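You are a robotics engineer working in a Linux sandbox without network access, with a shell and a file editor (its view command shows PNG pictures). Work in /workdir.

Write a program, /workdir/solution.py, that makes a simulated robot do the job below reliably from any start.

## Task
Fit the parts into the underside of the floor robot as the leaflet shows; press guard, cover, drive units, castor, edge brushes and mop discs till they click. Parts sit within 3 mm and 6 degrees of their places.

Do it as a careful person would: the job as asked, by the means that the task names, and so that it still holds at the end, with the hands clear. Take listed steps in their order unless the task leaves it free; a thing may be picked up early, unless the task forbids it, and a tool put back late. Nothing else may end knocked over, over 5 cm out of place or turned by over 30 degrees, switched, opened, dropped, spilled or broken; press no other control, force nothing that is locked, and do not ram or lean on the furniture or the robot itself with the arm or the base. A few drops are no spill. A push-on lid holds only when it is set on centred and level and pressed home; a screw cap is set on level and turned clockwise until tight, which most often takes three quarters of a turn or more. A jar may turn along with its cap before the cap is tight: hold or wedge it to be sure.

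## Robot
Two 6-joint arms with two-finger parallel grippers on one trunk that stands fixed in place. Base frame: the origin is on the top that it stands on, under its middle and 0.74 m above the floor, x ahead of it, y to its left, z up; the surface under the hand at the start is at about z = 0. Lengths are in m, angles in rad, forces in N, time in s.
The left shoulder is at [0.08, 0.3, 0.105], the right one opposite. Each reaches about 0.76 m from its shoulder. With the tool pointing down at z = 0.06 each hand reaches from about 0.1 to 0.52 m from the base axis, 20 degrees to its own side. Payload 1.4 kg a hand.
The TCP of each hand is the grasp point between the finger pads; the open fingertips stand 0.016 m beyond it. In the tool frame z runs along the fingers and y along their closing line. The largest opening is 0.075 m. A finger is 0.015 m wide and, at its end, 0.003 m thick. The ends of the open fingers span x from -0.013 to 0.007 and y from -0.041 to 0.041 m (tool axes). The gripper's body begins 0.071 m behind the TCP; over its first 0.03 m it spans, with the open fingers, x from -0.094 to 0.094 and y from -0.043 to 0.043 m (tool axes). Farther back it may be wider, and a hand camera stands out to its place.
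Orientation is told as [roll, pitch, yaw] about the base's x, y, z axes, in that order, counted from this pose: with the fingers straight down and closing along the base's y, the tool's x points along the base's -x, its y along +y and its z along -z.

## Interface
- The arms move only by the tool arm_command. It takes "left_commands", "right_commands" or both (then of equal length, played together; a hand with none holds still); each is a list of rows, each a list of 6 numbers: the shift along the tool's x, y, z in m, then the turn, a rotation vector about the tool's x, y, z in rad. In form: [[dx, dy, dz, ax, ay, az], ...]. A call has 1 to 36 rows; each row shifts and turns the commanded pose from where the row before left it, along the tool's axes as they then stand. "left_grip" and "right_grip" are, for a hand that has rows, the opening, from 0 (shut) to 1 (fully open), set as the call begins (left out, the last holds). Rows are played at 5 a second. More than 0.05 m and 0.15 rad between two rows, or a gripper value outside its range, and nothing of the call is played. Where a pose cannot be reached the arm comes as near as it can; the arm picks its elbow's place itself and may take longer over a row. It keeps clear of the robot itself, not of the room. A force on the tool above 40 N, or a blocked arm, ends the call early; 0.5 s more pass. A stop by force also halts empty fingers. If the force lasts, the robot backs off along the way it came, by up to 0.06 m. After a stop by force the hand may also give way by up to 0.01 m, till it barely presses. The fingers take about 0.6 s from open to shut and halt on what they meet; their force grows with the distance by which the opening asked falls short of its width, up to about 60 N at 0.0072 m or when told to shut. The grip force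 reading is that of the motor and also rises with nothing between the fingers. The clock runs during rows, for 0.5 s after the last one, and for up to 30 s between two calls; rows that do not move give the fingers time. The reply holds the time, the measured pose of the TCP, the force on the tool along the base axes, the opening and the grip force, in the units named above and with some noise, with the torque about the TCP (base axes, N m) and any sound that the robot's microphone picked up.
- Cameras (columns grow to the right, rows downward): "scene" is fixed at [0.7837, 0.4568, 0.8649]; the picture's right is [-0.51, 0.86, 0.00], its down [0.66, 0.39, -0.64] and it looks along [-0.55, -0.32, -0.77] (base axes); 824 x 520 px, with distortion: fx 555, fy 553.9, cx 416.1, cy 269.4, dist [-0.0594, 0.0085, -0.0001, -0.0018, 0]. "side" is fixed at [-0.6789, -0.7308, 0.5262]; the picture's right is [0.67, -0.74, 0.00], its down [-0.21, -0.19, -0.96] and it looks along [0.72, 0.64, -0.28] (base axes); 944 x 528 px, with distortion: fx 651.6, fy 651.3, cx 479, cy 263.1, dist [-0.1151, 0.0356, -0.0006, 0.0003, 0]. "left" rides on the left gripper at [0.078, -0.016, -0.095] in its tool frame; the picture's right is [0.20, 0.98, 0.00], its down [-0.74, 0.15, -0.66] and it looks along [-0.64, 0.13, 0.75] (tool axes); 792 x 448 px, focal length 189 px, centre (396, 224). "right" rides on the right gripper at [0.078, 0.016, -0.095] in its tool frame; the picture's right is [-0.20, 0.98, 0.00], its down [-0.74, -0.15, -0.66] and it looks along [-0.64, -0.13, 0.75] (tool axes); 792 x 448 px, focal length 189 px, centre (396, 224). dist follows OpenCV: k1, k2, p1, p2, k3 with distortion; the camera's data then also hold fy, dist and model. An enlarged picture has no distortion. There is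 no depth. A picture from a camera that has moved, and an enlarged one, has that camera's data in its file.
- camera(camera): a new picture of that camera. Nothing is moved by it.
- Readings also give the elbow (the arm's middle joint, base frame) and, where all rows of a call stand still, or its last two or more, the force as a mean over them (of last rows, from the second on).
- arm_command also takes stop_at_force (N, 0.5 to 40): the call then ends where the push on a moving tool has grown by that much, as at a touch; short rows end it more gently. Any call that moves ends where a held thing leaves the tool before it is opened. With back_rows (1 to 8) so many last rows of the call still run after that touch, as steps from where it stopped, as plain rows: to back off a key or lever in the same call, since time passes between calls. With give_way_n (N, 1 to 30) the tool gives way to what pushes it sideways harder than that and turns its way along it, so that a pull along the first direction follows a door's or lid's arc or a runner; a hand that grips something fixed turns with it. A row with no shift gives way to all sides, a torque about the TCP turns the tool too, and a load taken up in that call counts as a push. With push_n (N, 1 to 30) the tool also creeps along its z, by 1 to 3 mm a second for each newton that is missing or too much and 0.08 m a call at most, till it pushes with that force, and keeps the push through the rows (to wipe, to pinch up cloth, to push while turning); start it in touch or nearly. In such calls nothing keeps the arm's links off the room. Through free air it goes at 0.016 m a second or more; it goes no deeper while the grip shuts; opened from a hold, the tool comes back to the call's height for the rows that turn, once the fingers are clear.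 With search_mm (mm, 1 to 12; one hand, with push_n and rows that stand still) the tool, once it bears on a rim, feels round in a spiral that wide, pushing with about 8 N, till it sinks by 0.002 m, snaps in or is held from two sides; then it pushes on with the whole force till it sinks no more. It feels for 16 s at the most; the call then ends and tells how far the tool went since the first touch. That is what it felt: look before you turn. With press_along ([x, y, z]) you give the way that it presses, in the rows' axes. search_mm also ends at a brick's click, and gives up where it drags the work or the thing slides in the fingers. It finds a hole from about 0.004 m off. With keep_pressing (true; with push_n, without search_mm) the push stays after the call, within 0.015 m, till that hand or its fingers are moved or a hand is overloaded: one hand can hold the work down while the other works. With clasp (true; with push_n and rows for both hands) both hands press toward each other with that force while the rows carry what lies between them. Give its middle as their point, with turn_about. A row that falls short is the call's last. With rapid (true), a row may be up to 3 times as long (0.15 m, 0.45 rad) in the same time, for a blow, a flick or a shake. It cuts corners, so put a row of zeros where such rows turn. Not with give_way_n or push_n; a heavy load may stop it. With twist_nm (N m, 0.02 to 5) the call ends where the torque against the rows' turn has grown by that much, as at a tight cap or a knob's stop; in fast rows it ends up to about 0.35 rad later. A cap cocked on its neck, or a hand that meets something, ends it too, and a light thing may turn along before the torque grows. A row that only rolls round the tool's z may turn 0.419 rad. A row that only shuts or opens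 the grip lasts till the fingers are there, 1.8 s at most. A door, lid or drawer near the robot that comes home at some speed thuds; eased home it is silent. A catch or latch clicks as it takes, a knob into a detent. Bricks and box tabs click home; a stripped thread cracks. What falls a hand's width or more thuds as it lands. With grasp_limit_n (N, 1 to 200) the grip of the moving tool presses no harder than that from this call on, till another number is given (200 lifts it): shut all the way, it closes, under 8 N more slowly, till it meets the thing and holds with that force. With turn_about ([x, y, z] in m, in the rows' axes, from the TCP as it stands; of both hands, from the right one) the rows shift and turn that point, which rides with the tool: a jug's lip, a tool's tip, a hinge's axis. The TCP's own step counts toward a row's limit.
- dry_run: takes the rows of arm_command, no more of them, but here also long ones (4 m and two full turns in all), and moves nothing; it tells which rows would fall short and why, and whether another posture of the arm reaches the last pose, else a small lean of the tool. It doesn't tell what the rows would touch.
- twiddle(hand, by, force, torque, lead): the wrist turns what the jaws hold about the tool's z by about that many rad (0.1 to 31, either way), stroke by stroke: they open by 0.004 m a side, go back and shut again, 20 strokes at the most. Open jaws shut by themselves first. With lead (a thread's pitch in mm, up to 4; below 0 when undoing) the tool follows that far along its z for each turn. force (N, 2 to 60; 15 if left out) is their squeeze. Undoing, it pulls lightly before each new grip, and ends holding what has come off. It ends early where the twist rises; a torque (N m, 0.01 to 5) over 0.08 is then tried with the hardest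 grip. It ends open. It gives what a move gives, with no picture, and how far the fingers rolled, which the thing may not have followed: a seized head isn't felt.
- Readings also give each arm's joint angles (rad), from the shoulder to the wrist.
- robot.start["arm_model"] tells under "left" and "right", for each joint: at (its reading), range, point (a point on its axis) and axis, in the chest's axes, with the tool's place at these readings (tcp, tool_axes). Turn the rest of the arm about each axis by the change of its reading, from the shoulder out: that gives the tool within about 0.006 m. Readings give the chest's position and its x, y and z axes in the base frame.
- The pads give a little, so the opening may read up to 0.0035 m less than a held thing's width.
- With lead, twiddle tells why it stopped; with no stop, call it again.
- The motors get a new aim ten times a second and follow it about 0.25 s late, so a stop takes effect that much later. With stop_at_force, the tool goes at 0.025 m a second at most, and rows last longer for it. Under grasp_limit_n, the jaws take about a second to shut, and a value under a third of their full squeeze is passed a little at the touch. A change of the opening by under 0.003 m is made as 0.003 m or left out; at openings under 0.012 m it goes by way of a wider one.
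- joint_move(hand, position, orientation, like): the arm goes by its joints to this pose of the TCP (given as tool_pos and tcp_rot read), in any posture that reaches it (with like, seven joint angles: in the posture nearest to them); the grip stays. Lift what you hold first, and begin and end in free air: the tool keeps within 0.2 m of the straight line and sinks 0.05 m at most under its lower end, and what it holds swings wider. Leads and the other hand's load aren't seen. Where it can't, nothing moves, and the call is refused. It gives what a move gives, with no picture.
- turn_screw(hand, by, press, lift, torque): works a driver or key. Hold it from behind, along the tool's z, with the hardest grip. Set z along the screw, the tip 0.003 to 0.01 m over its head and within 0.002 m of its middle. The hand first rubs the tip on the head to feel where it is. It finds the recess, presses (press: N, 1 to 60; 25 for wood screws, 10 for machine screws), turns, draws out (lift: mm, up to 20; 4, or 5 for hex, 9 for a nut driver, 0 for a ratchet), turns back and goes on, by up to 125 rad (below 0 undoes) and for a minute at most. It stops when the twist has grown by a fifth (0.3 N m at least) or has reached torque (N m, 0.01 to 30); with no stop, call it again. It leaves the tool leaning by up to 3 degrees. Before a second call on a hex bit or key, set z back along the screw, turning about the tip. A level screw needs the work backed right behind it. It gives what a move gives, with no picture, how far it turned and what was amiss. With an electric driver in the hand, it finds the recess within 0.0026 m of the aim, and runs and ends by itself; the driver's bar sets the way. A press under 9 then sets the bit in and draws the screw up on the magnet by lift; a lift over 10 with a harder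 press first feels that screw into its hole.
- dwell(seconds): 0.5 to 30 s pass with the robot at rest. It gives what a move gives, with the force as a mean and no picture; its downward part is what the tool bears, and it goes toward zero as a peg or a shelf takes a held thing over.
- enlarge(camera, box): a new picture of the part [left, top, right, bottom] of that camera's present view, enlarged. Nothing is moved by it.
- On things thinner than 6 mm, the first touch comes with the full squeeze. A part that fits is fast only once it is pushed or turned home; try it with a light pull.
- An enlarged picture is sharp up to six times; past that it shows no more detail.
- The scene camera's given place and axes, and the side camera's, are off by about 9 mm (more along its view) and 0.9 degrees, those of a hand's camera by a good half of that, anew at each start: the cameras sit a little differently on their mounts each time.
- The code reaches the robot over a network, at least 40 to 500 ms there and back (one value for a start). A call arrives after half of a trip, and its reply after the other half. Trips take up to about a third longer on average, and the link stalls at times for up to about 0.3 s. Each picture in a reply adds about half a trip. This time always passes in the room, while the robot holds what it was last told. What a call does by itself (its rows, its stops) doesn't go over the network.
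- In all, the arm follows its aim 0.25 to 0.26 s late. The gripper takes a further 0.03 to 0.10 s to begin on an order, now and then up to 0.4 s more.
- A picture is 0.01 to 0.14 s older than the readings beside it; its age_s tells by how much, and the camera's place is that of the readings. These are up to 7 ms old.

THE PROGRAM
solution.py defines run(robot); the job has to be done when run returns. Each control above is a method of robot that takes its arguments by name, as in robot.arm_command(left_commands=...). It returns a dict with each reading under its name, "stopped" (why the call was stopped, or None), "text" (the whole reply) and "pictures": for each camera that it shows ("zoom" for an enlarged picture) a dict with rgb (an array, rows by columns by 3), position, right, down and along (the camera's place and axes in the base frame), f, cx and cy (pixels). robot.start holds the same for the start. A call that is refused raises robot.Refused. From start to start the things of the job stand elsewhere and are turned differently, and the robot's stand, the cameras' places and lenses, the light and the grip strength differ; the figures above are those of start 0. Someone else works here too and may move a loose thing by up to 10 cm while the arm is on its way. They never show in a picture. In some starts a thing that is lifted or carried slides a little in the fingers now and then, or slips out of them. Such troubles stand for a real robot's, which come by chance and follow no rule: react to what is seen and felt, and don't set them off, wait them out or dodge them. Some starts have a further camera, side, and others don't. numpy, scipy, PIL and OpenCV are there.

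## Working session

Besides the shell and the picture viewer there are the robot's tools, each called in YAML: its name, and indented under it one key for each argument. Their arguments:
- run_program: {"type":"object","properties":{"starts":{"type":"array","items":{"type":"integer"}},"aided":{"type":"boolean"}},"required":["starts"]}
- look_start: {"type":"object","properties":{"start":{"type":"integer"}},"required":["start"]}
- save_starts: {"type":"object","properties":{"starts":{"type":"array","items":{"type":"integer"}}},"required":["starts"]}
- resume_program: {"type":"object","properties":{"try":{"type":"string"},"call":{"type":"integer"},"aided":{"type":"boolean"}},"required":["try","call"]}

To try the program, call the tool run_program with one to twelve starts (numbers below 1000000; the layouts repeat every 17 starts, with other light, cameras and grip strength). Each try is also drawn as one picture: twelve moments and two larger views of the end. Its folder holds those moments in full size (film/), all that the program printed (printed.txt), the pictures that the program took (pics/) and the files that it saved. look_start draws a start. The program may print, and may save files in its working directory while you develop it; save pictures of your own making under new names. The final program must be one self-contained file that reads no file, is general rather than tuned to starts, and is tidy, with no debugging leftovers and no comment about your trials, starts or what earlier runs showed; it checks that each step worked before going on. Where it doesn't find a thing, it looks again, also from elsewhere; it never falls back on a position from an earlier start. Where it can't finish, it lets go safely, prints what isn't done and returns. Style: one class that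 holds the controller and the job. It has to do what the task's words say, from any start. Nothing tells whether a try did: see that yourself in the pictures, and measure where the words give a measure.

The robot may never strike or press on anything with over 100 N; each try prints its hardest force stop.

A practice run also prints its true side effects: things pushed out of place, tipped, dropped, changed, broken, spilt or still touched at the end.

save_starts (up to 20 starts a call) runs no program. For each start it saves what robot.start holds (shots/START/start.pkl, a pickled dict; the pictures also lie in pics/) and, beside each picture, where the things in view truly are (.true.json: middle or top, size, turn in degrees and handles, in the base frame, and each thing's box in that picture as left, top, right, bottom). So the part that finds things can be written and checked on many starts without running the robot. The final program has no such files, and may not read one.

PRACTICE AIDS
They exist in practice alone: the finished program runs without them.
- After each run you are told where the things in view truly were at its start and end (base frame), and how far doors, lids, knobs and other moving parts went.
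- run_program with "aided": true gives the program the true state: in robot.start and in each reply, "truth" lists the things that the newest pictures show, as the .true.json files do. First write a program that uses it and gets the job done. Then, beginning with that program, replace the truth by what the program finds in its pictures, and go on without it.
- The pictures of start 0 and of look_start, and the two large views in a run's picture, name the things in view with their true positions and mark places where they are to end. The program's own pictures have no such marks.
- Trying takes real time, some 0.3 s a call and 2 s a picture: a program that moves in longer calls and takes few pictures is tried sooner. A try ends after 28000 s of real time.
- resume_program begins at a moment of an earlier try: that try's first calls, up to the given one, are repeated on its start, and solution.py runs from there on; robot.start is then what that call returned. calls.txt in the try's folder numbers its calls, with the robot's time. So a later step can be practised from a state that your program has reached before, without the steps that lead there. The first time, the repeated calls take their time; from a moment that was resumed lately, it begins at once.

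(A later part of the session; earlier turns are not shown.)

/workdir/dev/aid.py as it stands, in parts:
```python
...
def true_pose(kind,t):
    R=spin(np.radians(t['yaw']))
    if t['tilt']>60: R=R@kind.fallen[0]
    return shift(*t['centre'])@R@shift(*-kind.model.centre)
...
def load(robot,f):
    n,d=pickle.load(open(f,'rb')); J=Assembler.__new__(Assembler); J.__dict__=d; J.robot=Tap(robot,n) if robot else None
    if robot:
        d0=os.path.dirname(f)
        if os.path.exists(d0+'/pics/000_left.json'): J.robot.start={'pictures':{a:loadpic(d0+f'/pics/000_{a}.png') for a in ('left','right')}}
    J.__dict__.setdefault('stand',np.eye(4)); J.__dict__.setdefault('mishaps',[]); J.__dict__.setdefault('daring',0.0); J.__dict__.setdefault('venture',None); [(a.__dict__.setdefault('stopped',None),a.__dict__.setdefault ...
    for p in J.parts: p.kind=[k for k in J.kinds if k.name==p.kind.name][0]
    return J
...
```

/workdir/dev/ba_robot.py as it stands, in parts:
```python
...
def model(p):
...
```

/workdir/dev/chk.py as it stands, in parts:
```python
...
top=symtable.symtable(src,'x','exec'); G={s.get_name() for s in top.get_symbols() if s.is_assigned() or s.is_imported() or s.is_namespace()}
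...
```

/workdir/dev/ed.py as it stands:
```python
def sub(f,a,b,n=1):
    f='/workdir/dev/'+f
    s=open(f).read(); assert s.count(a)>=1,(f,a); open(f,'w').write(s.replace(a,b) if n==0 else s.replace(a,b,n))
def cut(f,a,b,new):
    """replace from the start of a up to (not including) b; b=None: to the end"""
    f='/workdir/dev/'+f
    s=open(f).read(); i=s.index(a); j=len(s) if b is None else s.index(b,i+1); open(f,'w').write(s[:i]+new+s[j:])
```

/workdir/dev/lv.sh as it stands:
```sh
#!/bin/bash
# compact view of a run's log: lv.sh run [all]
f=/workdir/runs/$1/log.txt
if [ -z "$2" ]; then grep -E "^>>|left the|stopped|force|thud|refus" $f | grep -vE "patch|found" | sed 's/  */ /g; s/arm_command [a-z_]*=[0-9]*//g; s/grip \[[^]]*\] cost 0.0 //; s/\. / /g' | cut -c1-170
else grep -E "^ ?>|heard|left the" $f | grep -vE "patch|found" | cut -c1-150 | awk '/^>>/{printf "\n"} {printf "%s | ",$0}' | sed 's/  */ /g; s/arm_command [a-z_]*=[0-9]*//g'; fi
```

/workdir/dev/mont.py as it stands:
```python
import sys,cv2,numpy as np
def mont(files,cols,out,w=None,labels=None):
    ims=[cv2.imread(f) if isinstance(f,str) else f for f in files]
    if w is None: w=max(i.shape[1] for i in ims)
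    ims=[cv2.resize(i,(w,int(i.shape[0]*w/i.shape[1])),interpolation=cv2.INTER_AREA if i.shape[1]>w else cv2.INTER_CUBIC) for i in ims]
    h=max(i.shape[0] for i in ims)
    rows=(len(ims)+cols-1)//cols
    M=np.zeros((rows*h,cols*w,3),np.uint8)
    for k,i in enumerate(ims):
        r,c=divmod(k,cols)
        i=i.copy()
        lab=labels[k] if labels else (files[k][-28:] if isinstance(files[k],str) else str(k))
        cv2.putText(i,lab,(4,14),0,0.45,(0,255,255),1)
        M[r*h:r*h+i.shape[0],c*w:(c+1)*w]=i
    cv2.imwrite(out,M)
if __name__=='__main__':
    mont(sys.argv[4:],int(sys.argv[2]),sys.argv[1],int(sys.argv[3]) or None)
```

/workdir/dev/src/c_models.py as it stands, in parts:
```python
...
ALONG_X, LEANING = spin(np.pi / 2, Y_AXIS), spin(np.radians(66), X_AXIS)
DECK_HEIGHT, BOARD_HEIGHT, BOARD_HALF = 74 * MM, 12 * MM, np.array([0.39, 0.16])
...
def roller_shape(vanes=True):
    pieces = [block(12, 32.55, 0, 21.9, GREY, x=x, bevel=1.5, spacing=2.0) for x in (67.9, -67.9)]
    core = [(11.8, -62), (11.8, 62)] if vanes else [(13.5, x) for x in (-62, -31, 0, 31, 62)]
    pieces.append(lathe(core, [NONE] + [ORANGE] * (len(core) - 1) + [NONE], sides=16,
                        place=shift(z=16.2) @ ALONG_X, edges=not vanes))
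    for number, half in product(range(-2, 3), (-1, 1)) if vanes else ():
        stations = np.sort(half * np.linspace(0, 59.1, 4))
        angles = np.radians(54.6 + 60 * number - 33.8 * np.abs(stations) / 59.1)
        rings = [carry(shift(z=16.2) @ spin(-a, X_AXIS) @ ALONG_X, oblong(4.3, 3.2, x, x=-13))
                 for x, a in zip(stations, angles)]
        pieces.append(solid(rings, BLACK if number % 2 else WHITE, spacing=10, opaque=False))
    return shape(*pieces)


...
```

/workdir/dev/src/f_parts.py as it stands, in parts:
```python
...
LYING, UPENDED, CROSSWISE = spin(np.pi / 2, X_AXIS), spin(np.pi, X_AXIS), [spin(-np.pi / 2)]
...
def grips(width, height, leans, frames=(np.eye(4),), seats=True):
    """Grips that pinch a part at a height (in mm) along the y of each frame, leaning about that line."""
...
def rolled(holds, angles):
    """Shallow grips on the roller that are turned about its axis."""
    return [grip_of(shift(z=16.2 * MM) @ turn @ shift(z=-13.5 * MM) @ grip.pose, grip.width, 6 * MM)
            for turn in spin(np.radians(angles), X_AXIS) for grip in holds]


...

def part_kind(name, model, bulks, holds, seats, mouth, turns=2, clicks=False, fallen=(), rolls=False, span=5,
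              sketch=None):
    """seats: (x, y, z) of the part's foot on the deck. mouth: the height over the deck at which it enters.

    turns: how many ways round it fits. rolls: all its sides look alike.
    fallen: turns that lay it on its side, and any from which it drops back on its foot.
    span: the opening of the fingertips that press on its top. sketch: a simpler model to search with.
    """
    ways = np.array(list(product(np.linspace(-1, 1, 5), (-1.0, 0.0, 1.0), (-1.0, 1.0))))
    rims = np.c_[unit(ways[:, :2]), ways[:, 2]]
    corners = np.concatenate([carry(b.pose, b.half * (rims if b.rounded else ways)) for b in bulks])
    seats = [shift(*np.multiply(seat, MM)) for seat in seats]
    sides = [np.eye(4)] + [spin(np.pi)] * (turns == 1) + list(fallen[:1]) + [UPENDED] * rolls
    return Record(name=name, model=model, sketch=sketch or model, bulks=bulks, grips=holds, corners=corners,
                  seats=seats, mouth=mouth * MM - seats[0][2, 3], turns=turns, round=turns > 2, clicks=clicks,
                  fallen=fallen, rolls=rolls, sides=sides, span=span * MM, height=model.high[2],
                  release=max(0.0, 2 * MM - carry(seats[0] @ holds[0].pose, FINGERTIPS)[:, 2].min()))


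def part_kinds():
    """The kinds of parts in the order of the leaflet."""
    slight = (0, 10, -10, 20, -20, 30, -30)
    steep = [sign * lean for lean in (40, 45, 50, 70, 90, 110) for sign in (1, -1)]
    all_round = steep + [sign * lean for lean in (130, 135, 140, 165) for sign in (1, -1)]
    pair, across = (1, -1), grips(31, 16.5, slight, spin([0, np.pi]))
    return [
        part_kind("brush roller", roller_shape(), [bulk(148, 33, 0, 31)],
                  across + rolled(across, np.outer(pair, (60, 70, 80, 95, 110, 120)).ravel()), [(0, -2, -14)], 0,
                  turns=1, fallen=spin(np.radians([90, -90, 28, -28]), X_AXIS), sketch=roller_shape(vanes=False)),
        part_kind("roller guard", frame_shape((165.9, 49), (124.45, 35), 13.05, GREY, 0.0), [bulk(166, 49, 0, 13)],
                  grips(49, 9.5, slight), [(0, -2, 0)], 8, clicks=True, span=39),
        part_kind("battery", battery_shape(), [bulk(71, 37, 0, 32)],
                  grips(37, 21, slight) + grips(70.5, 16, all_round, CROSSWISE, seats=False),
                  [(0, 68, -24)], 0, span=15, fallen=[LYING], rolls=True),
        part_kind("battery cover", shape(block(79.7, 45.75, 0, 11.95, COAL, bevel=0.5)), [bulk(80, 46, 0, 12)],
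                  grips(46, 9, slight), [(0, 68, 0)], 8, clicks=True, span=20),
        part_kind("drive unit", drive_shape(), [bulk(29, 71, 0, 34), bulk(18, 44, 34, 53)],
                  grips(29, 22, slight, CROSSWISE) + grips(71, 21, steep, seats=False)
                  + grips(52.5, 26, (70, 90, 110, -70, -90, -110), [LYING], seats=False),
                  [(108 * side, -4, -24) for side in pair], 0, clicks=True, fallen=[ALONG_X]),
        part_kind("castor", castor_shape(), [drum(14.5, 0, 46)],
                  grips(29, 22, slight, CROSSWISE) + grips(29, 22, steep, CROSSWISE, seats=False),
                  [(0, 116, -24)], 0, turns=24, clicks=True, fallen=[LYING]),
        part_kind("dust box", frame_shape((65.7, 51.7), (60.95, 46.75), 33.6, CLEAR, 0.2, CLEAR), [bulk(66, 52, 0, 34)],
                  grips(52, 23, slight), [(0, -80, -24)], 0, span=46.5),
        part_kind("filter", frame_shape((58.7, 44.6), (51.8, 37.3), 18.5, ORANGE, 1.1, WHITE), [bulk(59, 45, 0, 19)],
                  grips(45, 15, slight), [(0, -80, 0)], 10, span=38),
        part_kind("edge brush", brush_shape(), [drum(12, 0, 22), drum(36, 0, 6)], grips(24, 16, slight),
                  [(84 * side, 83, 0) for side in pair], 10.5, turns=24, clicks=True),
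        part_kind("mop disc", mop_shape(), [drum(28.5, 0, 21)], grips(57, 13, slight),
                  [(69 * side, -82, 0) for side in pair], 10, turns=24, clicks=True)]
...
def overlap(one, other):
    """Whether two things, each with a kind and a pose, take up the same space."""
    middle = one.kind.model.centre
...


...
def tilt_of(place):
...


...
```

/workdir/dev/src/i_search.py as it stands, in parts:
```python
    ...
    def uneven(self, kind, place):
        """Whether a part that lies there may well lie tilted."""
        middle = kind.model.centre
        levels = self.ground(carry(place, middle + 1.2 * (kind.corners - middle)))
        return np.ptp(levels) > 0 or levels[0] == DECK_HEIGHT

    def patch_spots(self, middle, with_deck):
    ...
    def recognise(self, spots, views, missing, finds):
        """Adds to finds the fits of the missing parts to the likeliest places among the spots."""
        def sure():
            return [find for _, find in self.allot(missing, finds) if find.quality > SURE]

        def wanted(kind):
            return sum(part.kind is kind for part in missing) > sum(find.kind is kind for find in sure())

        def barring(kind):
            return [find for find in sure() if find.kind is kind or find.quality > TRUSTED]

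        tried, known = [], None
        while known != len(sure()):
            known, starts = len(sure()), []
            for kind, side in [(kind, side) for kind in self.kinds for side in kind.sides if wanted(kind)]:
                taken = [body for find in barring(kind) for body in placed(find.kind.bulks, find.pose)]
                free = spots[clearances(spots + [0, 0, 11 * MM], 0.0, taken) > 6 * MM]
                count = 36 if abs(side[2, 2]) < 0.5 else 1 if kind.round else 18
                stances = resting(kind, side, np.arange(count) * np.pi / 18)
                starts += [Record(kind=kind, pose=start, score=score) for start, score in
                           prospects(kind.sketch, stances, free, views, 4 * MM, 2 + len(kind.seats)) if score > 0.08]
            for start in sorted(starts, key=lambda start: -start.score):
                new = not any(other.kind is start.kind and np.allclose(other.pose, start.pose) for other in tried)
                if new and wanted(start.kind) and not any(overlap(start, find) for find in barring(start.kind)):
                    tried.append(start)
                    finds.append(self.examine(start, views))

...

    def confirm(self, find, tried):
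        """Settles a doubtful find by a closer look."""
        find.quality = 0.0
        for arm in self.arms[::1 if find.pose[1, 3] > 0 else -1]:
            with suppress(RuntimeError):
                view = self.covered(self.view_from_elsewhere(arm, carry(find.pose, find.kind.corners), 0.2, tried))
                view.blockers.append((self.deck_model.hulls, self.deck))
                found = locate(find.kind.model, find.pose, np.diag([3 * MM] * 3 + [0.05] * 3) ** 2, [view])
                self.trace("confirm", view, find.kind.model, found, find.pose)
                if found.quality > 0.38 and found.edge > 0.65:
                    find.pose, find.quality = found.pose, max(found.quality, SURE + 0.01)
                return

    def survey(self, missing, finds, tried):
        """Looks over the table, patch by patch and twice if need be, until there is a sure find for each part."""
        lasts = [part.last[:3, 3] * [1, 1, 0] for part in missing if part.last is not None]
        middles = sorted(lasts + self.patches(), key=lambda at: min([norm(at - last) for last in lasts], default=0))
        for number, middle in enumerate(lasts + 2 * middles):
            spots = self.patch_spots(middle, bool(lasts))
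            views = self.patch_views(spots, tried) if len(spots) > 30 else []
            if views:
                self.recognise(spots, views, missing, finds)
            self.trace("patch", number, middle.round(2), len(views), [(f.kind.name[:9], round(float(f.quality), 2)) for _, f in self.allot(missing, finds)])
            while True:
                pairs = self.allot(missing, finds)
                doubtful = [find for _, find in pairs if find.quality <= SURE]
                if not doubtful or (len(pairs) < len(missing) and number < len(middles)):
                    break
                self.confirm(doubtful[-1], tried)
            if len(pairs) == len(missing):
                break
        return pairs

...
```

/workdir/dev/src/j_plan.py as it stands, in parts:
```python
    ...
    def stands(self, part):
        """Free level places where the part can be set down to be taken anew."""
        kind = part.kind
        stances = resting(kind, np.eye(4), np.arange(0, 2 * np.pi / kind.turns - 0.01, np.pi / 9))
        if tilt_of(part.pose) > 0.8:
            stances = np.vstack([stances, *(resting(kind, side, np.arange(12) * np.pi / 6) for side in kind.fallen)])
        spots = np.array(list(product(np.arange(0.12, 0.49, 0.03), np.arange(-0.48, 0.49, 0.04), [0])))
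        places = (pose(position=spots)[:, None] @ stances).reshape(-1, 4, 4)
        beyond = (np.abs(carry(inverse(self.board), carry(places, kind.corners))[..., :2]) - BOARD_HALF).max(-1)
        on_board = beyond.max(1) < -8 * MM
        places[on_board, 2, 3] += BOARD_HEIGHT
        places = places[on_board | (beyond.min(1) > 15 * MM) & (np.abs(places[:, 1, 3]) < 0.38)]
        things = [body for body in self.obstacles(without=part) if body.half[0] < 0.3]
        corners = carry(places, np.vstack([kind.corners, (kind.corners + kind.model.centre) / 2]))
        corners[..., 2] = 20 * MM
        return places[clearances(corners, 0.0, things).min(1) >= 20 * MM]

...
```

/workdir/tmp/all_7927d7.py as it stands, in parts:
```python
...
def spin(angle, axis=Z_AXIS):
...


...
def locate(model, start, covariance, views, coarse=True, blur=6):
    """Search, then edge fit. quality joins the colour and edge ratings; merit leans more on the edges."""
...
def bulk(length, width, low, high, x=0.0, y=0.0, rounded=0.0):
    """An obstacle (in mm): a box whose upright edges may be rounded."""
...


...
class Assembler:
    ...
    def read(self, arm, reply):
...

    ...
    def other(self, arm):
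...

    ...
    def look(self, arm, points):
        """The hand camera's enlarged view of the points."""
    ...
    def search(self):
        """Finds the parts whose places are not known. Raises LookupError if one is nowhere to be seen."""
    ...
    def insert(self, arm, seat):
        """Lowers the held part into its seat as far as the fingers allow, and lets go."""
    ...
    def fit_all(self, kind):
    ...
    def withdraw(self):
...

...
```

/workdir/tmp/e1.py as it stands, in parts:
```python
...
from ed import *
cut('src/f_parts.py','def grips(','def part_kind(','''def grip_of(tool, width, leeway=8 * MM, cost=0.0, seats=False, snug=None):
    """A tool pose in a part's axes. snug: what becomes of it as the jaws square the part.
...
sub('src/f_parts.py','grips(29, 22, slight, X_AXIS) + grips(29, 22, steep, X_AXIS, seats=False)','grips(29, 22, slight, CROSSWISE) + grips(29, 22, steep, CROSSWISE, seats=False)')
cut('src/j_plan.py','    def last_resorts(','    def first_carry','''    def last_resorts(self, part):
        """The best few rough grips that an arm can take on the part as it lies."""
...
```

```bash
cd /workdir; dev/lv.sh 037_start250; awk '$1>=115 && $1<=175 || /^ /&&f || /^>>/&&f {f=1; print} $1>175&&$1~/^[0-9]+$/{exit}' runs/037_start250/log.txt | grep -v "enlarge\|checkpoint" | cut -c1-150 | head -70
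```

```text
>> 139 brush roller left total 2.6 from [482 97 13.] tilt 1 to [120 160 0.] tilt 0
>> 167 brush roller right total 1.2 from [120 160 0.] tilt 0 to seat
186  z 77.2 F [0.1, -0.8, -0.2] op 0.0009 0.1 stopped in row 10 (right hand): the held thing left the tool; the commanded pose is now the measured one 
>> 186 TROUBLE the brush roller is not held as it should be
>> 363 brush roller left grip [-44 1 1 0 8 180.] cost 2.8 total 8.1 from [ 95 193 11.] tilt 8 to [240 -0 12.] tilt 0
>> 368 brush roller right grip [ 43 -1 1 5 -10 0.] cost 2.8 total 8.1 from [ 93 195 3.] tilt 11 to [240 -0 12.] tilt 0
>> 389 TROUBLE the brush roller is not held as it should be
>> 423 brush roller left grip [ 43 0 1 0 -10 0.] cost 2.8 total 8.1 from [ 91 193 3.] tilt 11 to [240 -0 12.] tilt 0
>> 428 TROUBLE the brush roller is not where it was
115 arm_command right_commands=36 z 265.0 F [-0.1, 1.4, -0.5] op 0.075 0.0  
116 joint_move hand=left z 272.5 F [0.3, 0.7, 1.3] op 0.075 0.0  
117 arm_command left_commands=23 z 257.0 F [-3.3, 0.1, -1.6] op 0.075 0.0  
119 arm_command left_commands=36 z 195.7 F [2.3, -2.1, 1.4] op 0.075 0.0  
120 arm_command left_commands=3 z 197.6 F [2.1, -1.5, 0.8] op 0.075 0.0  
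121 arm_command left_commands=9 z 135.8 F [-0.5, 1.2, 0.6] op 0.075 0.0  
>> 122 patch 8 [0.56 0.14 0.  ] 2 [('battery c', 0.79), ('mop disc', 0.75), ('filter', 0.74), ('roller gu', 0.74), ('edge brus', 0.74), ('edge brus', 
123 arm_command left_commands=35 z 266.8 F [1.2, 0.5, 1.6] op 0.075 0.1  
124 joint_move hand=right z 268.2 F [0.5, 0.4, 0.0] op 0.075 0.0  
125 arm_command right_commands=14 z 132.4 F [-0.9, -1.1, 1.3] op 0.075 0.2  
    confirm q 0.33 c 0.52 e 0.46 s 0.26 n 131 [ 1.1 -2.7  3.  -1.  -3.1 10.9]
127 arm_command right_commands=22 z 219.6 F [-1.2, 0.2, -0.9] op 0.075 0.1  
128 arm_command right_commands=25 z 138.8 F [-0.1, 0.0, 1.3] op 0.075 0.0  
    confirm q 0.00 c 0.00 e 0.00 s 0.00 n 0 [ 0.1 -0.   0.  -0.  -0.   0. ]
130 arm_command right_commands=7 z 148.2 F [-1.6, -0.8, -2.3] op 0.075 0.0  
131 arm_command right_commands=36 z 163.0 F [-2.6, 1.5, -1.4] op 0.075 0.1  
132 arm_command right_commands=16 z 160.8 F [-2.1, 1.9, 0.2] op 0.075 0.1  
134 arm_command right_commands=30 z 159.1 F [-3.4, 1.2, -2.5] op 0.075 0.1  
>> 135 patch 9 [ 0.55 -0.58  0.  ] 2 [('battery c', 0.79), ('mop disc', 0.75), ('filter', 0.74), ('roller gu', 0.74), ('edge brus', 0.74), ('edge brus
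136 arm_command right_commands=15 z 267.4 F [0.5, -0.9, 1.4] op 0.075 0.1  
137 joint_move hand=left z 265.0 F [-1.2, 0.0, -1.3] op 0.075 0.2  
138 arm_command left_commands=29 z 163.0 F [-0.5, 0.4, 0.8] op 0.075 0.1  
    confirm q 0.53 c 0.55 e 0.71 s 0.62 n 294 [ 0.1  0.5  0.1 -0.4  1.3  0.1]
>> 139 found battery cover [  84. -104.   -1.] 0 0.79
>> 139 found mop disc [ 232. -476.   12.] 0 0.75
>> 139 found filter [ 359. -564.   11.] 1 0.74
>> 139 found roller guard [376.  56.  11.] 1 0.74
>> 139 found edge brush [297. 115.  12.] 0 0.74
>> 139 found edge brush [150.  59.   7.] 12 0.73
>> 139 found battery [302.   2.  12.] 1 0.71
>> 139 found drive unit [ 441. -480.    8.] 3 0.68
>> 139 found mop disc [ 143. -500.    2.] 0 0.65
>> 139 found drive unit [ 466. -447.   23.] 91 0.65
>> 139 found castor [ 480. -541.   25.] 91 0.62
>> 139 found dust box [ 360. -436.    9.] 3 0.61
>> 139 found brush roller [482.  97.  10.] 1 0.57
>> 139 brush roller left grip [ 2.  0.  1.  0. 10.  0.] cost 0.0 total 2.6 from [482.  97.  13.] tilt 1 to [120. 160.   0.] tilt 0
140 arm_command left_commands=36 z 99.0 F [-2.3, 2.2, 0.4] op 0.075 0.2  
141 arm_command left_commands=8 z 93.8 F [-3.1, 1.6, -0.7] op 0.075 0.0  
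142 arm_command left_commands=4 left_grip=0.627 z 93.6 F [-2.4, 2.0, -1.0] op 0.0469 0.0  
    part q 0.60 c 0.56 e 0.80 s 0.68 n 271 [ 0.4  2.6 -5.9 -0.2  1.2 -0.4] [0.32, 0.46, 0.48, 0.23]
    part q 0.52 c 0.50 e 0.73 s 0.66 n 274 [ 0.4  2.5 -5.3  0.   0.6 -0.3] [0.38, 0.38, 0.4, 0.21]
    part q 0.53 c 0.53 e 0.73 s 0.65 n 274 [ 0.2  2.5 -5.4  0.2  0.6 -0.3] [0.29, 0.38, 0.38, 0.22]
146 arm_command left_commands=8 z 67.1 F [0.2, 0.2, 0.6] op 0.0469 0.1  
147 arm_command left_commands=3 z 63.6 F [-1.9, -0.1, 0.1] op 0.0469 0.0  
    part q 0.51 c 0.45 e 0.76 s 0.65 n 240 [-0.2 -0.1  0.1 -0.2 -0.7  0. ] [0.39, 0.38]
    part q 0.50 c 0.45 e 0.75 s 0.64 n 240 [ 0.  -0.2  3.7 -1.   0.   0. ] [0.37, 0.38]
    part q 0.49 c 0.45 e 0.74 s 0.64 n 274 [-0.2 -0.1  0.   0.1 -0.2  0.1] [0.37, 0.36]
151 arm_command left_commands=7 z 36.1 F [0.4, -0.5, 0.2] op 0.0469 0.0  
152 arm_command left_commands=3 z 37.9 F [-3.2, 1.4, -0.7] op 0.0469 0.0  
153 arm_command left_commands=4 grasp_limit_n=45.0 left_grip=0.0 z 38.7 F [-1.3, 0.5, 1.1] op 0.0292 40.8  
154 arm_command left_commands=10 z 76.4 F [-2.3, 2.5, -2.1] op 0.0292 40.7  
    part q 0.52 c 0.45 e 0.78 s 0.65 n 195 [-0.3  0.2  1.6 -0.5 -1.2  0.1] [0.4, 0.4]
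    part q 0.51 c 0.38 e 0.82 s 0.64 n 197 [-0.1  0.3  0.8 -1.  -0.4  0.1] [0.42, 0.42]
    part q 0.52 c 0.44 e 0.79 s 0.68 n 194 [-0.3  0.2  1.7 -0.5 -1.3  0.1] [0.39, 0.41]
158 arm_command left_commands=7 z 129.1 F [3.3, -1.3, 0.8] op 0.0292 40.4  
159 arm_command left_commands=17 z 53.6 F [1.3, -1.2, -0.5] op 0.0292 40.3  
    part q 0.48 c 0.39 e 0.77 s 0.67 n 194 [ 0.1  0.1 -0.5  0.   0.3 -0.1] [0.37, 0.37]
    part q 0.53 c 0.43 e 0.81 s 0.68 n 195 [ 0.1  0.1 -0.5 -0.1  0.2 -0.1] [0.43, 0.43]
162 arm_command left_commands=6 z 30.6 F [0.8, -0.3, 0.4] op 0.0292 40.3  
163 arm_command left_commands=3 z 30.8 F [0.1, -1.2, -0.7] op 0.0292 40.4  
164 arm_command left_commands=5 z 30.1 F [-1.1, 0.8, 9.6] op 0.0292 39.7  
165 arm_command left_commands=3 z 30.4 F [0.5, 0.5, 1.8] op 0.0292 40.7  
166 arm_command left_commands=4 left_grip=0.509 z 30.4 F [0.1, 0.6, 0.1] op 0.0382 0.0  
167 arm_command left_commands=10 z 76.6 F [-0.1, -0.2, -1.6] op 0.0382 0.0  
>> 167 brush roller right grip [  2.  -0.   1.  16.  -0. 179.] cost 0.0 total 1.2 from [120. 160.   0.] tilt 0 to seat
168 arm_command left_commands=36 z 254.3 F [-0.5, -1.1, -1.7] op 0.0382 0.0  
169 arm_command left_commands=7 z 268.5 F [1.5, 0.5, -1.8] op 0.0382 0.1  
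170 joint_move hand=right z 265.3 F [-0.6, 0.8, -1.3] op 0.075 0.1  
171 arm_command right_commands=36 z 78.7 F [0.0, -2.9, -1.6] op 0.075 0.0  
```

```bash
cd /workdir; R=runs/037_start250; n1=$(grep -n "^171 " $R/log.txt | cut -d: -f1); n2=$(grep -n "^>> 186 TROUBLE" $R/log.txt | cut -d: -f1); sed -n "$n1,${n2}p" $R/log.txt | grep -v "enlarge\|checkpoint" | cut -c1-130; grep "patch.*brush\|confirm\|found\|TROUBLE" $R/log.txt | awk '{if($2>=186||$1=="confirm")print}' | cut -c1-110 | tail -n +4 | head -60
```

```text
171 arm_command right_commands=36 z 78.7 F [0.0, -2.9, -1.6] op 0.075 0.0  
172 arm_command right_commands=3 z 77.5 F [-0.8, -3.7, -0.9] op 0.075 0.0  
173 arm_command right_commands=4 right_grip=0.627 z 77.5 F [-0.4, -4.1, -1.4] op 0.0469 0.1  
    part q 0.60 c 0.62 e 0.76 s 0.71 n 259 [ 1.   3.1  4.5  0.5 -0.1  0.8] [0.24, 0.45, 0.47, 0.26]
    part q 0.60 c 0.63 e 0.76 s 0.70 n 259 [ 1.   3.1  4.4  0.6 -0.   0.8] [0.27, 0.46, 0.45, 0.29]
    part q 0.60 c 0.63 e 0.76 s 0.70 n 259 [ 1.   3.1  4.5  0.7 -0.   0.7] [0.24, 0.45, 0.45, 0.28]
177 arm_command right_commands=6 z 61.3 F [0.8, 0.4, 0.6] op 0.0469 0.1  
178 arm_command right_commands=3 z 53.4 F [0.3, -0.9, 0.2] op 0.0469 0.0  
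179 arm_command right_commands=3 z 54.4 F [-0.1, 0.7, -0.2] op 0.0469 0.0  
180 arm_command right_commands=3 z 57.3 F [0.8, -2.1, -1.1] op 0.0469 0.0  
    part q 0.61 c 0.57 e 0.81 s 0.70 n 260 [-0.2  0.1  1.  -0.1  0.5  0.2] [0.49, 0.49]
    part q 0.63 c 0.57 e 0.83 s 0.69 n 260 [-0.1  0.4  5.   0.5  0.2  0.2] [0.52, 0.53]
    part q 0.61 c 0.56 e 0.82 s 0.70 n 260 [-0.2  0.3  1.   0.1  0.6  0.2] [0.5, 0.5]
184 arm_command right_commands=7 z 31.5 F [-0.3, 1.4, 1.5] op 0.0469 0.1  
185 arm_command right_commands=4 grasp_limit_n=45.0 right_grip=0.0 z 31.4 F [1.0, 1.4, 2.9] op 0.0292 40.3  
186 arm_command right_commands=10 z 77.2 F [0.1, -0.8, -0.2] op 0.0009 0.1 stopped in row 10 (right hand): the held thing left the
>> 186 TROUBLE the brush roller is not held as it should be
>> 186 TROUBLE the brush roller is not held as it should be
>> 202 patch 0 [0.12 0.16 0.  ] 2 [('brush rol', 0.39)]
    confirm q 0.34 c 0.42 e 0.53 s 0.41 n 251 [-1.9  0.   1.2  1.5  0.1  0.2]
    confirm q 0.41 c 0.40 e 0.65 s 0.52 n 294 [-0.4  2.2  2.1  7.2  3.7  0.1]
    confirm q 0.36 c 0.28 e 0.69 s 0.53 n 293 [ 0.8 -0.1  1.5  3.9  1.7  0.8]
>> 213 patch 1 [0.12 0.16 0.  ] 2 [('brush rol', 0.35)]
    confirm q 0.29 c 0.24 e 0.59 s 0.44 n 296 [-1.5 -0.9 -3.5  3.4  2.1  0.6]
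    confirm q 0.36 c 0.42 e 0.56 s 0.38 n 269 [-0.   1.8  7.1  1.6 -0.6  2.9]
    confirm q 0.25 c 0.35 e 0.42 s 0.32 n 302 [ 0.4 -1.  -0.7 -0.2 -0.8  0.9]
>> 227 patch 2 [0.12 0.14 0.  ] 2 [('brush rol', 0.31)]
    confirm q 0.38 c 0.38 e 0.62 s 0.53 n 292 [3.1 0.8 9.8 9.2 1.1 3.7]
    confirm q 0.41 c 0.41 e 0.64 s 0.55 n 177 [-1.9 -0.5 -2.9 -6.6 -1.1 -2. ]
    confirm q 0.34 c 0.37 e 0.56 s 0.44 n 297 [ 0.6  1.1  6.6  2.1 -7.4  4.4]
    confirm q 0.27 c 0.30 e 0.49 s 0.36 n 303 [ 1.5 -3.8  1.5  0.1 -0.2  1.9]
>> 361 patch 25 [0.12 0.16 0.  ] 2 [('brush rol', 0.37)]
    confirm q 0.40 c 0.35 e 0.67 s 0.55 n 260 [ 2.6 -0.2  2.1  7.6  2.2 -0.6]
>> 363 found brush roller [ 95. 193.  11.] 8 0.57
>> 389 TROUBLE the brush roller is not held as it should be
>> 410 patch 0 [0.09 0.19 0.  ] 2 [('brush rol', 0.34)]
    confirm q 0.33 c 0.37 e 0.55 s 0.38 n 268 [-1.5 -2.2  5.9  2.1 -0.8  0.3]
    confirm q 0.29 c 0.37 e 0.48 s 0.37 n 265 [-2.  -1.3  5.8  1.6 -3.7  0.9]
    confirm q 0.31 c 0.22 e 0.66 s 0.49 n 293 [ 2.5  5.2  8.5  1.3 -2.1  3.2]
>> 421 patch 1 [0.09 0.19 0.  ] 2 [('brush rol', 0.39)]
    confirm q 0.42 c 0.35 e 0.70 s 0.57 n 266 [-3.3  1.7  4.1  5.3 -2.9  1.4]
>> 423 found brush roller [ 91. 193.   7.] 11 0.57
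>> 428 TROUBLE the brush roller is not where it was
>> 441 patch 0 [0.09 0.19 0.  ] 2 [('brush rol', 0.42)]
    confirm q 0.32 c 0.43 e 0.49 s 0.36 n 273 [ 0.5 -1.8  1.9 -2.2 -6.1 -0.5]
    confirm q 0.35 c 0.43 e 0.54 s 0.45 n 279 [-0.1 -0.6  4.4  3.  -1.3  0.1]
    confirm q 0.37 c 0.36 e 0.61 s 0.48 n 240 [ 0.3 -0.3  5.7  7.4  2.6 -0.3]
    confirm q 0.28 c 0.25 e 0.56 s 0.47 n 268 [ 1.7 -2.4  4.9  3.8 -1.2 -0.7]
    confirm q 0.21 c 0.37 e 0.35 s 0.26 n 281 [-0.4  2.6 -2.3  0.4  4.6  3. ]
>> 458 patch 1 [0.09 0.19 0.  ] 2 [('brush rol', 0.38)]
    confirm q 0.18 c 0.30 e 0.33 s 0.29 n 292 [ 1.6  1.6 -2.3  4.4 -3.5  1.8]
    confirm q 0.32 c 0.23 e 0.67 s 0.44 n 190 [ 5.2 -0.7 -4.8  1.9  0.9 -0.6]
>> 469 patch 2 [0.12 0.14 0.  ] 2 [('brush rol', 0.37)]
    confirm q 0.34 c 0.27 e 0.66 s 0.51 n 262 [-5.6 -0.9 -2.9  5.9  5.  -0.7]
    confirm q 0.24 c 0.34 e 0.41 s 0.32 n 303 [-3.6  3.9  2.1  3.7  0.7  0.6]
    confirm q 0.29 c 0.33 e 0.51 s 0.41 n 262 [ 0.3 -8.  -2.6  6.7  2.9 -0.4]
>> 607 patch 25 [0.09 0.19 0.  ] 2 [('brush rol', 0.34)]
    confirm q 0.32 c 0.41 e 0.50 s 0.42 n 275 [-0.5 -0.6  4.4 -7.   0.3 -0.2]
    confirm q 0.38 c 0.44 e 0.57 s 0.51 n 250 [ 0.3  0.9  0.1 -8.8 -4.4  0.9]
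    confirm q 0.25 c 0.18 e 0.59 s 0.42 n 227 [ 2.4 -1.6 -2.6  8.5  5.7 -1.8]
>> 618 patch 26 [0.12 0.14 0.  ] 2 [('brush rol', 0.35)]
    confirm q 0.26 c 0.31 e 0.47 s 0.33 n 283 [-1.2  2.5  0.6  4.6  2.9  0.5]
    confirm q 0.32 c 0.39 e 0.51 s 0.40 n 276 [-3.5 -4.1  5.2  4.  -2.8  0.8]
    confirm q 0.27 c 0.29 e 0.50 s 0.36 n 260 [-1.7  3.6 -3.6  6.9  4.7 -0.2]
>> 756 patch 0 [0.09 0.19 0.  ] 2 [('brush rol', 0.33)]
    confirm q 0.28 c 0.34 e 0.49 s 0.40 n 238 [-0.8 -0.  -3.4 -1.  -3.8  0.8]
    confirm q 0.29 c 0.41 e 0.45 s 0.36 n 253 [ 5.6 -2.7 -0.8  4.3  1.5 -0.8]
    confirm q 0.35 c 0.37 e 0.57 s 0.41 n 128 [ 0.6 -1.5 -4.3 -1.4 -2.8  1.8]
    confirm q 0.36 c 0.37 e 0.59 s 0.49 n 217 [ 7.6  0.6  2.8  3.6 -2.5  1.6]
    confirm q 0.23 c 0.39 e 0.37 s 0.29 n 291 [ 4.8 -6.6  0.7  5.9  0.5  4.9]
>> 780 patch 2 [0.12 0.14 0.  ] 2 [('brush rol', 0.31)]
    confirm q 0.24 c 0.24 e 0.49 s 0.33 n 210 [1.1 0.1 3.3 4.5 2.3 1.1]
>> 912 patch 25 [0.09 0.19 0.  ] 2 [('brush rol', 0.3)]
    confirm q 0.31 c 0.23 e 0.64 s 0.47 n 301 [ 2.2 -2.4  1.6  2.   7.6  1.3]
>> 921 patch 26 [0.12 0.14 0.  ] 2 [('brush rol', 0.34)]
    confirm q 0.37 c 0.28 e 0.70 s 0.54 n 164 [-2.   0.3  2.4  5.8  6.2  0.3]
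    confirm q 0.28 c 0.34 e 0.48 s 0.38 n 286 [-0.2 -0.5  1.6  3.3 -0.7  5. ]
```

```bash
cd /workdir; R=runs/037_start250; ls $R/v0[2-4]*confirm* $R/v03[6-9]*part* $R/v042*part* | xargs -n1 basename | tr '\n' ' '; python dev/mont.py tmp/m.png 3 530 $(ls $R/v02*confirm* | head -3) $(ls $R/v036*confirm* | head -1) $(ls $R/v037*part* | head -1) $(ls $R/v038*part* | tail -1)  $(ls $R/v04*confirm* | head -6 | tail -3)
```

```text
v0204_confirm.jpg v0207_confirm.jpg v0209_confirm.jpg v0215_confirm.jpg v0218_confirm.jpg v0221_confirm.jpg v0229_confirm.jpg v0231_confirm.jpg v0234_confirm.jpg v0237_confirm.jpg v0363_confirm.jpg v0366_part.jpg v0367_part.jpg v0368_part.jpg v0374_part.jpg v0375_part.jpg v0376_part.jpg v0380_part.jpg v0381_part.jpg v0382_part.jpg v0387_part.jpg v0388_part.jpg v0389_part.jpg v0392_part.jpg v0393_part.jpg v0413_confirm.jpg v0415_confirm.jpg v0417_confirm.jpg v0423_confirm.jpg v0426_part.jpg v0427_part.jpg v0428_part.jpg v0443_confirm.jpg v0445_confirm.jpg v0447_confirm.jpg v0450_confirm.jpg v0452_confirm.jpg v0462_confirm.jpg v0465_confirm.jpg v0472_confirm.jpg v0474_confirm.jpg v0478_confirm.jpg 
```

View /workdir/tmp/m.png

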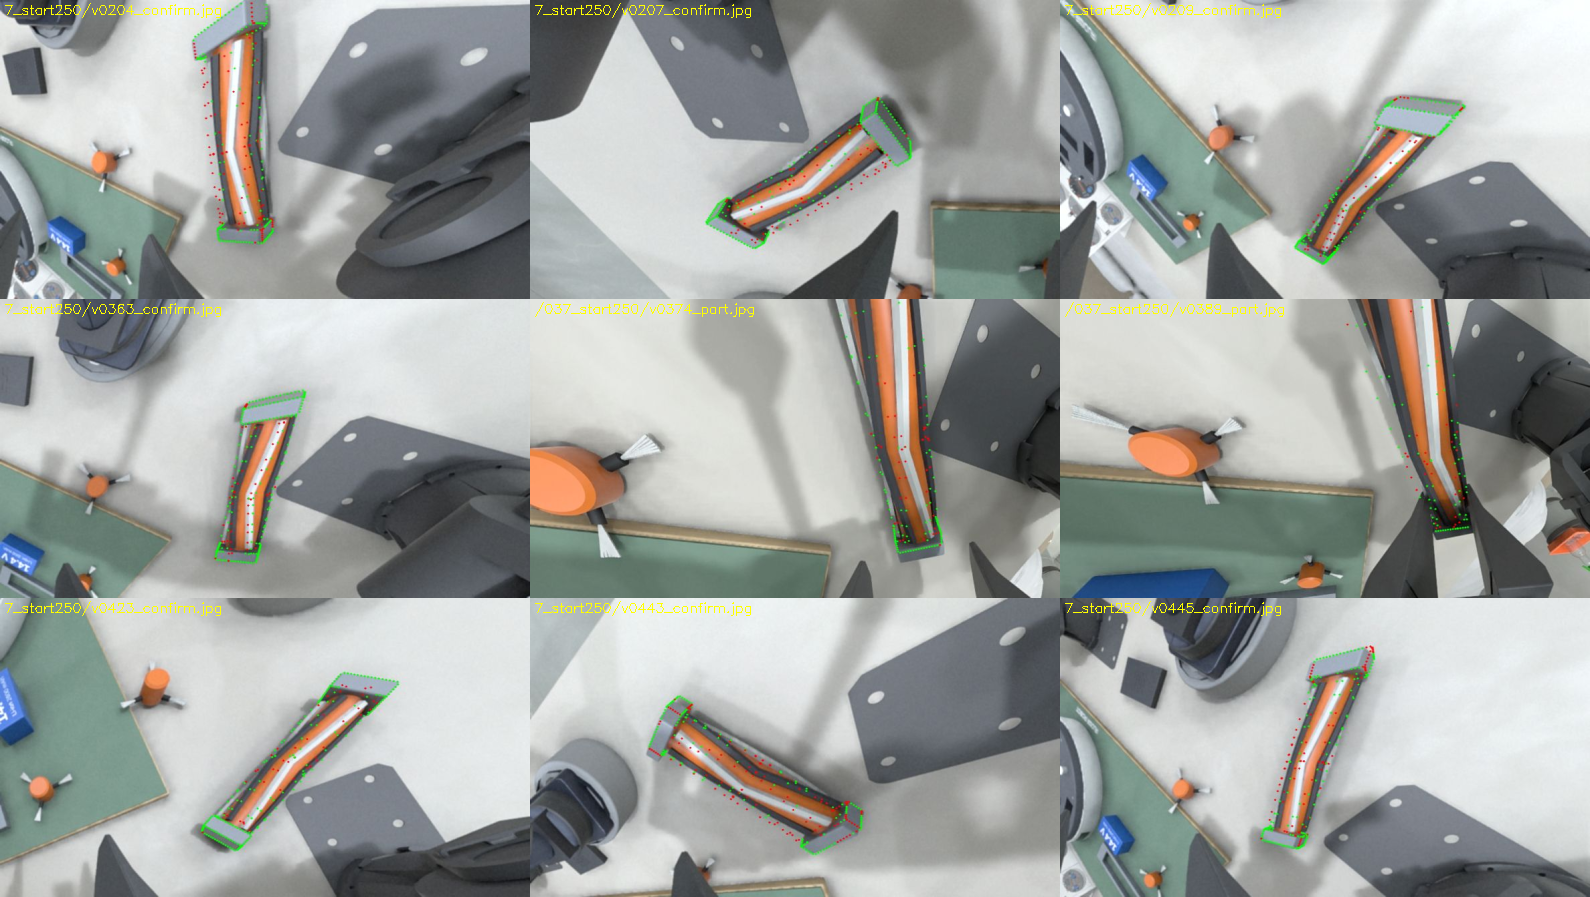

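```bash
cd /workdir; python - <<'EOF'
import glob,re
n=0
for f in sorted(glob.glob('runs/0[23]*/log.txt')):
    L=open(f).read().split('\n'); run=f.split('/')[1]
    if 'real' in open(f.replace('log','printed')).read() and len(L)>900: n+=1
    last=''
    for i,l in enumerate(L):
        if l.startswith('>>') and ' total ' in l: last=l
        if 'held thing left' in l:
            name=re.match(r'>> \d+ (.*?) (left|right)',last); z=re.search(r' z ([\d.]+)',l)
            nxt=[m for m in L[i:] if m.startswith('>>') and ' found ' in m][:1]
            print(run,l.split()[0],name and name.group(1),'z',z and z.group(1),'tilt',re.findall(r'tilt (\d+)',last),'->',nxt[0].split('found')[1][:50] if nxt else None)
print(n)
EOF
```

```text
025_start126 656 drive unit z 76.0 tilt ['90', '0'] ->  drive unit [ 410. -420.   25.] 90 0.69
025_start135 981 brush roller z 184.0 tilt ['19', '0'] ->  brush roller [227. -39.  15.] 1 0.57
026_start152 139 brush roller z 78.6 tilt ['18', '0'] ->  brush roller [497. 106.   7.] 9 0.57
028_start148 450 drive unit z 134.5 tilt ['0'] ->  drive unit [240. -47.  10.] 3 0.6
028_start152 230 battery z 86.0 tilt ['0'] ->  battery [307.  46.  11.] 2 0.67
028_start152 341 drive unit z 139.2 tilt ['90', '90'] ->  drive unit [ 427. -422.   26.] 90 0.78
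028_start163 852 mop disc z 124.3 tilt ['0'] ->  mop disc [ 289. -545.   11.] 1 0.7
029_start174 408 drive unit z 86.5 tilt ['0'] ->  drive unit [419. -85.  10.] 3 0.64
029_start176 365 drive unit z 70.9 tilt ['90', '0'] ->  drive unit [270. 462.  12.] 0 0.67
033_start205 169 brush roller z 87.6 tilt ['8', '0'] ->  brush roller [533. 176.   4.] 5 0.57
033_start205 206 brush roller z 86.8 tilt ['5', '0'] ->  brush roller [536. 174.   4.] 5 0.59
033_start205 810 edge brush z 101.0 tilt ['0'] ->  edge brush [157. 119.   2.] 12 0.7
033_start212 570 drive unit z 141.9 tilt ['0'] ->  drive unit [237.  59.  24.] 90 0.64
033_start219 598 dust box z 91.6 tilt ['0'] ->  dust box [328. -54.   9.] 1 0.65
033_start219 626 dust box z 185.8 tilt ['0'] ->  dust box [356. -11.   4.] 16 0.58
034_start223 276 brush roller z 147.1 tilt ['0'] ->  brush roller [462. 224.  11.] 0 0.57
034_start223 551 drive unit z 154.5 tilt ['0'] ->  drive unit [252. 191.  27.] 90 0.68
034_start230 407 drive unit z 141.3 tilt ['90', '0'] ->  drive unit [ 261. -140.    9.] 2 0.69
034_start234 351 drive unit z 84.5 tilt ['90', '90'] ->  drive unit [ 374. -107.   22.] 87 0.69
037_start250 186 brush roller z 77.2 tilt ['0'] ->  brush roller [ 95. 193.  11.] 8 0.57
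037_start261 247 battery z 90.5 tilt ['0'] ->  battery [316. 444.  11.] 4 0.71
037_start261 613 castor z 244.3 tilt ['0'] ->  castor [396. 392.  25.] 90 0.77
037_start271 487 drive unit z 129.7 tilt ['0'] ->  drive unit [246. -40.  26.] 88 0.71
037_start271 516 drive unit z 84.0 tilt ['90', '90'] ->  drive unit [243. -39.  27.] 88 0.64
66
```

```bash
cd /workdir/dev; cat > e.py <<'EOF'
from ed import *
f='src/f_parts.py'
cut(f,'def part_kind(','    ways = np.array(','''def part_kind(name, model, bulks, holds, seats, mouth, turns=2, clicks=False, sides=(), tipped=(), rolls=False, span=5,
              sketch=None):
    """seats: (x, y, z) of the part's foot on the deck. mouth: the height over the deck at which it enters.

    turns: how many ways round it fits. sides: turns that give the other ways in which it may lie.
    tipped: further turns in which it may be set down while it is righted. rolls: all its sides look alike.
    span: the opening of the fingertips that press on its top. sketch: a simpler model to search with.
    """
''')
cut(f,"    sides = [np.eye(4)] + [spin(np.pi)]","                  release=",'''    return Record(name=name, model=model, sketch=sketch or model, bulks=bulks, grips=holds, corners=corners,
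                  seats=seats, mouth=mouth * MM - seats[0][2, 3], turns=turns, round=turns > 2, clicks=clicks,
                  sides=[np.eye(4)] + [spin(np.pi)] * (turns == 1) + list(sides), tipped=[*sides[:1], *tipped],
                  rolls=rolls, span=span * MM, height=model.high[2],
''')
sub(f,"span=15, fallen=[LYING]","span=15, sides=[LYING, UPENDED]")
sub(f,"fallen=[ALONG_X]","sides=[ALONG_X]")
sub(f,"clicks=True, fallen=[LYING]","clicks=True, sides=[LYING]")
cut(f,'''    pair, across =''','''        part_kind("roller guard"''','''    pair, both_ways = (1, -1), spin([0, np.pi])
    rolling = rolled(grips(31, 16.5, (0, 15, -15, 30, -30), both_ways), (60, 70, 80, 95, 110, 120, 140, 155, 170))
    return [
        part_kind("brush roller", roller_shape(), [bulk(148, 33, 0, 31)], grips(31, 16.5, slight, both_ways) + rolling,
                  [(0, -2, -14)], 0, turns=1, sides=spin(np.radians([90, 135, 180]), X_AXIS),
                  tipped=spin(np.radians([-90, 135, -135, 28, -28]), X_AXIS), sketch=roller_shape(vanes=False)),
''')
sub(f,'''are turned about its axis."""''','''are turned about its axis, either way."""''')
sub(f,"spin(np.radians(angles), X_AXIS) for grip","spin(np.radians(np.outer(angles, (1, -1)).ravel()), X_AXIS) for grip")
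sub('src/j_plan.py','kind.fallen','kind.tipped')
sub('aid.py','kind.fallen[0]','kind.tipped[0]')
sub('src/c_models.py','product(range(-2, 3), (-1, 1))','product(range(-2, 4), (-1, 1))')
f='src/i_search.py'
sub(f,"levels[0] == DECK_HEIGHT\n","levels[0] == DECK_HEIGHT or tilt_of(place) > 2\n")
sub(f,"36 if abs(side[2, 2]) < 0.5","36 if abs(side[2, 2]) < 0.9")
sub(f,'''    def confirm(self, find, tried):
        """Settles a doubtful find by a closer look."""
        find.quality = 0.0
''','''    def confirm(self, find, finds, tried):
        """Settles a doubtful find by a closer look, against the other fits of its kind at that place."""
        rivals = [other.pose for other in finds if other.kind is find.kind and other.quality and overlap(other, find)]
        find.quality, doubt = 0.0, np.diag([3 * MM] * 3 + [0.05] * 3) ** 2
''')
sub(f,'''                found = locate(find.kind.model, find.pose, np.diag([3 * MM] * 3 + [0.05] * 3) ** 2, [view])
''','''                found = max((locate(find.kind.model, place, doubt, [view]) for place in rivals), key=lambda f: f.merit)
''')
sub(f,"self.confirm(doubtful[-1], tried)","self.confirm(doubtful[-1], finds, tried)")
EOF
python e.py; cd ..; python dev/chk.py; cat dev/regress.py; ls runs/037_start250/*.pkl | xargs -n1 basename | tr '\n' ' '
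```

```text
unknown attrs set() unused {'section', 'Assembler', 'misfit'} lines 2008 long 0
from aid import *
import re,sys
def data(run):
    L=open(run+'/log.txt').read().split('\n')
    calls=[int(l.split()[0]) for l in L if l.split()[1:2]==['enlarge']]
    fs=sorted(glob.glob(run+'/pics/*_zoom.png'),key=lambda f:int(os.path.basename(f).split('_')[0]))
    i=[i for i,l in enumerate(L) if l.startswith('checkpoint')][0]; J=load(None,f'{run}/{L[i].split()[1]}.pkl'); out=[]; pics=[]
    for l in L[i:]:
        if l.split()[1:2]==['enlarge']: pics.append(('right' in l,fs[calls.index(int(l.split()[0]))-len(calls)]))
        m=re.match(r'>> \d+ patch \d+ \[(.*?)\] (\d)',l)
        if m:
            if int(m.group(2)): out.append((np.array(m.group(1).split(),float),pics[-int(m.group(2)):]))
            pics=[]
        if ' found ' in l or len(out)>=12: break
    return J,out
for run in sorted(sum([glob.glob('/workdir/runs/'+a) for a in sys.argv[1:]],[])):
    n=int(run.split('start')[1]); J,D=data(run); P=J.parts; B=J.board; Lf=J.leaflet; adopt(J,all_truth(n)); TP=J.parts; J.parts=P; J.board=B; J.leaflet=Lf
    t0=time.time(); F=[]
    for i,(m,pics) in enumerate(D):
        vs=[view_of(J,J.arms[a],f,.075) for a,f in pics]
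        for v in vs: v.blockers.append((J.deck_model.hulls,J.deck))
        m=min(J.patches(),key=lambda p:norm(p-m))
        J.recognise(J.patch_spots(m,False),vs,P,F)
    A=J.allot(P,F); out=[]
    for p in sorted(TP,key=lambda p:J.kinds.index(p.kind)):
        k=p.kind; g=[f for _,f in A if f.kind is k and norm(gap(f.pose,p.pose,k.model.centre)[:3])<.02]
        out.append(f'{g[0].quality*100:.0f}' if g else k.name+':MISS')
    bad=sorted([(round(float(f.quality),2),f.kind.name[:9],any(f is g for _,g in A)) for f in F if not any(f.kind is p.kind and norm(gap(f.pose,p.pose,f.kind.model.centre)[:3])<.03 for p in TP)])[::-1][:2]
    print(n,f't{time.time()-t0:.0f} p{len(D)}',*out,bad,flush=True)
c139.pkl c167.pkl c186.pkl c194.pkl c363.pkl c368.pkl c389.pkl c403.pkl c423.pkl c428.pkl c434.pkl c69.pkl 
```

```bash
cd /workdir; cat > solution.py <<'EOF'
import sys; sys.path.insert(0,'/workdir/dev')
from aid import *
def run(robot):
    t0=time.time(); J=load(robot,'/workdir/runs/037_start250/c194.pkl')
    try: J.fit_all(J.kinds[0])
    except Exception as e: print('EXC',repr(e))
    J.withdraw(); print('real',round(time.time()-t0))
EOF
```

```text
(no output)
```

resume_program:
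  try: "037_start250"
  call: 194

```text
start 250: the program ran to its end; ended at 1312 s after 280 calls; force stops 0; side effects: none; picture: runs/038_start250/film.png
truly, at the start (base frame, m): floor robot middle [0.343, -0.23, 0.049], turned -90.0 degrees; brush roller middle [0.481, 0.084, 0.027], turned -144.0 degrees; battery pack middle [0.3, -0.015, 0.028], turned -90.0 degrees; dust box middle [0.352, -0.446, 0.029], turned -92.0 degrees; filter cassette middle [0.355, -0.575, 0.022], turned -23.0 degrees; roller guard middle [0.375, 0.04, 0.019], turned -90.0 degrees; battery cover middle [0.082, -0.117, 0.006], turned 99.0 degrees; drive unit middle [0.451, -0.433, 0.026], turned 103.0 degrees; edge brush middle [0.287, 0.1, 0.023], turned -90.0 degrees; mop disc middle [0.14, -0.511, 0.011], turned 76.0 degrees; drive unit middle [0.435, -0.49, 0.039], turned -90.0 degrees; edge brush middle [0.146, 0.042, 0.013], turned -23.0 degrees; mop disc middle [0.23, -0.488, 0.023], turned -168.0 degrees; ball castor middle [0.493, -0.567, 0.026], turned -121.0 degrees
truly, at the end (base frame, m): floor robot middle [0.343, -0.23, 0.049], turned -90.0 degrees; brush roller middle [0.342, -0.23, 0.076], turned -90.0 degrees; battery pack middle [0.243, -0.01, 0.028], turned -92.0 degrees; dust box middle [0.352, -0.446, 0.029], turned -92.0 degrees; filter cassette middle [0.355, -0.575, 0.022], turned -23.0 degrees; roller guard middle [0.375, 0.04, 0.019], turned -90.0 degrees; battery cover middle [0.082, -0.117, 0.006], turned 99.0 degrees; drive unit middle [0.451, -0.433, 0.026], turned 104.0 degrees; edge brush middle [0.287, 0.1, 0.023], turned -90.0 degrees; mop disc middle [0.14, -0.511, 0.011], turned 76.0 degrees; drive unit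 middle [0.435, -0.49, 0.039], turned -90.0 degrees; edge brush middle [0.146, 0.042, 0.013], turned -23.0 degrees; mop disc middle [0.23, -0.488, 0.023], turned -168.0 degrees; ball castor middle [0.493, -0.567, 0.026], turned -121.0 degrees; floor robot board middle [0.335, -0.23, 0.006], turned -90.0 degrees
Trying again: the fingers do not get around the brush roller.
Trying again: the fingers do not get around the brush roller.
Trying again: the fingers do not get around the brush roller.
Trying again: the fingers do not get around the brush roller.
Trying again: the fingers do not get around the brush roller.
real 590
```

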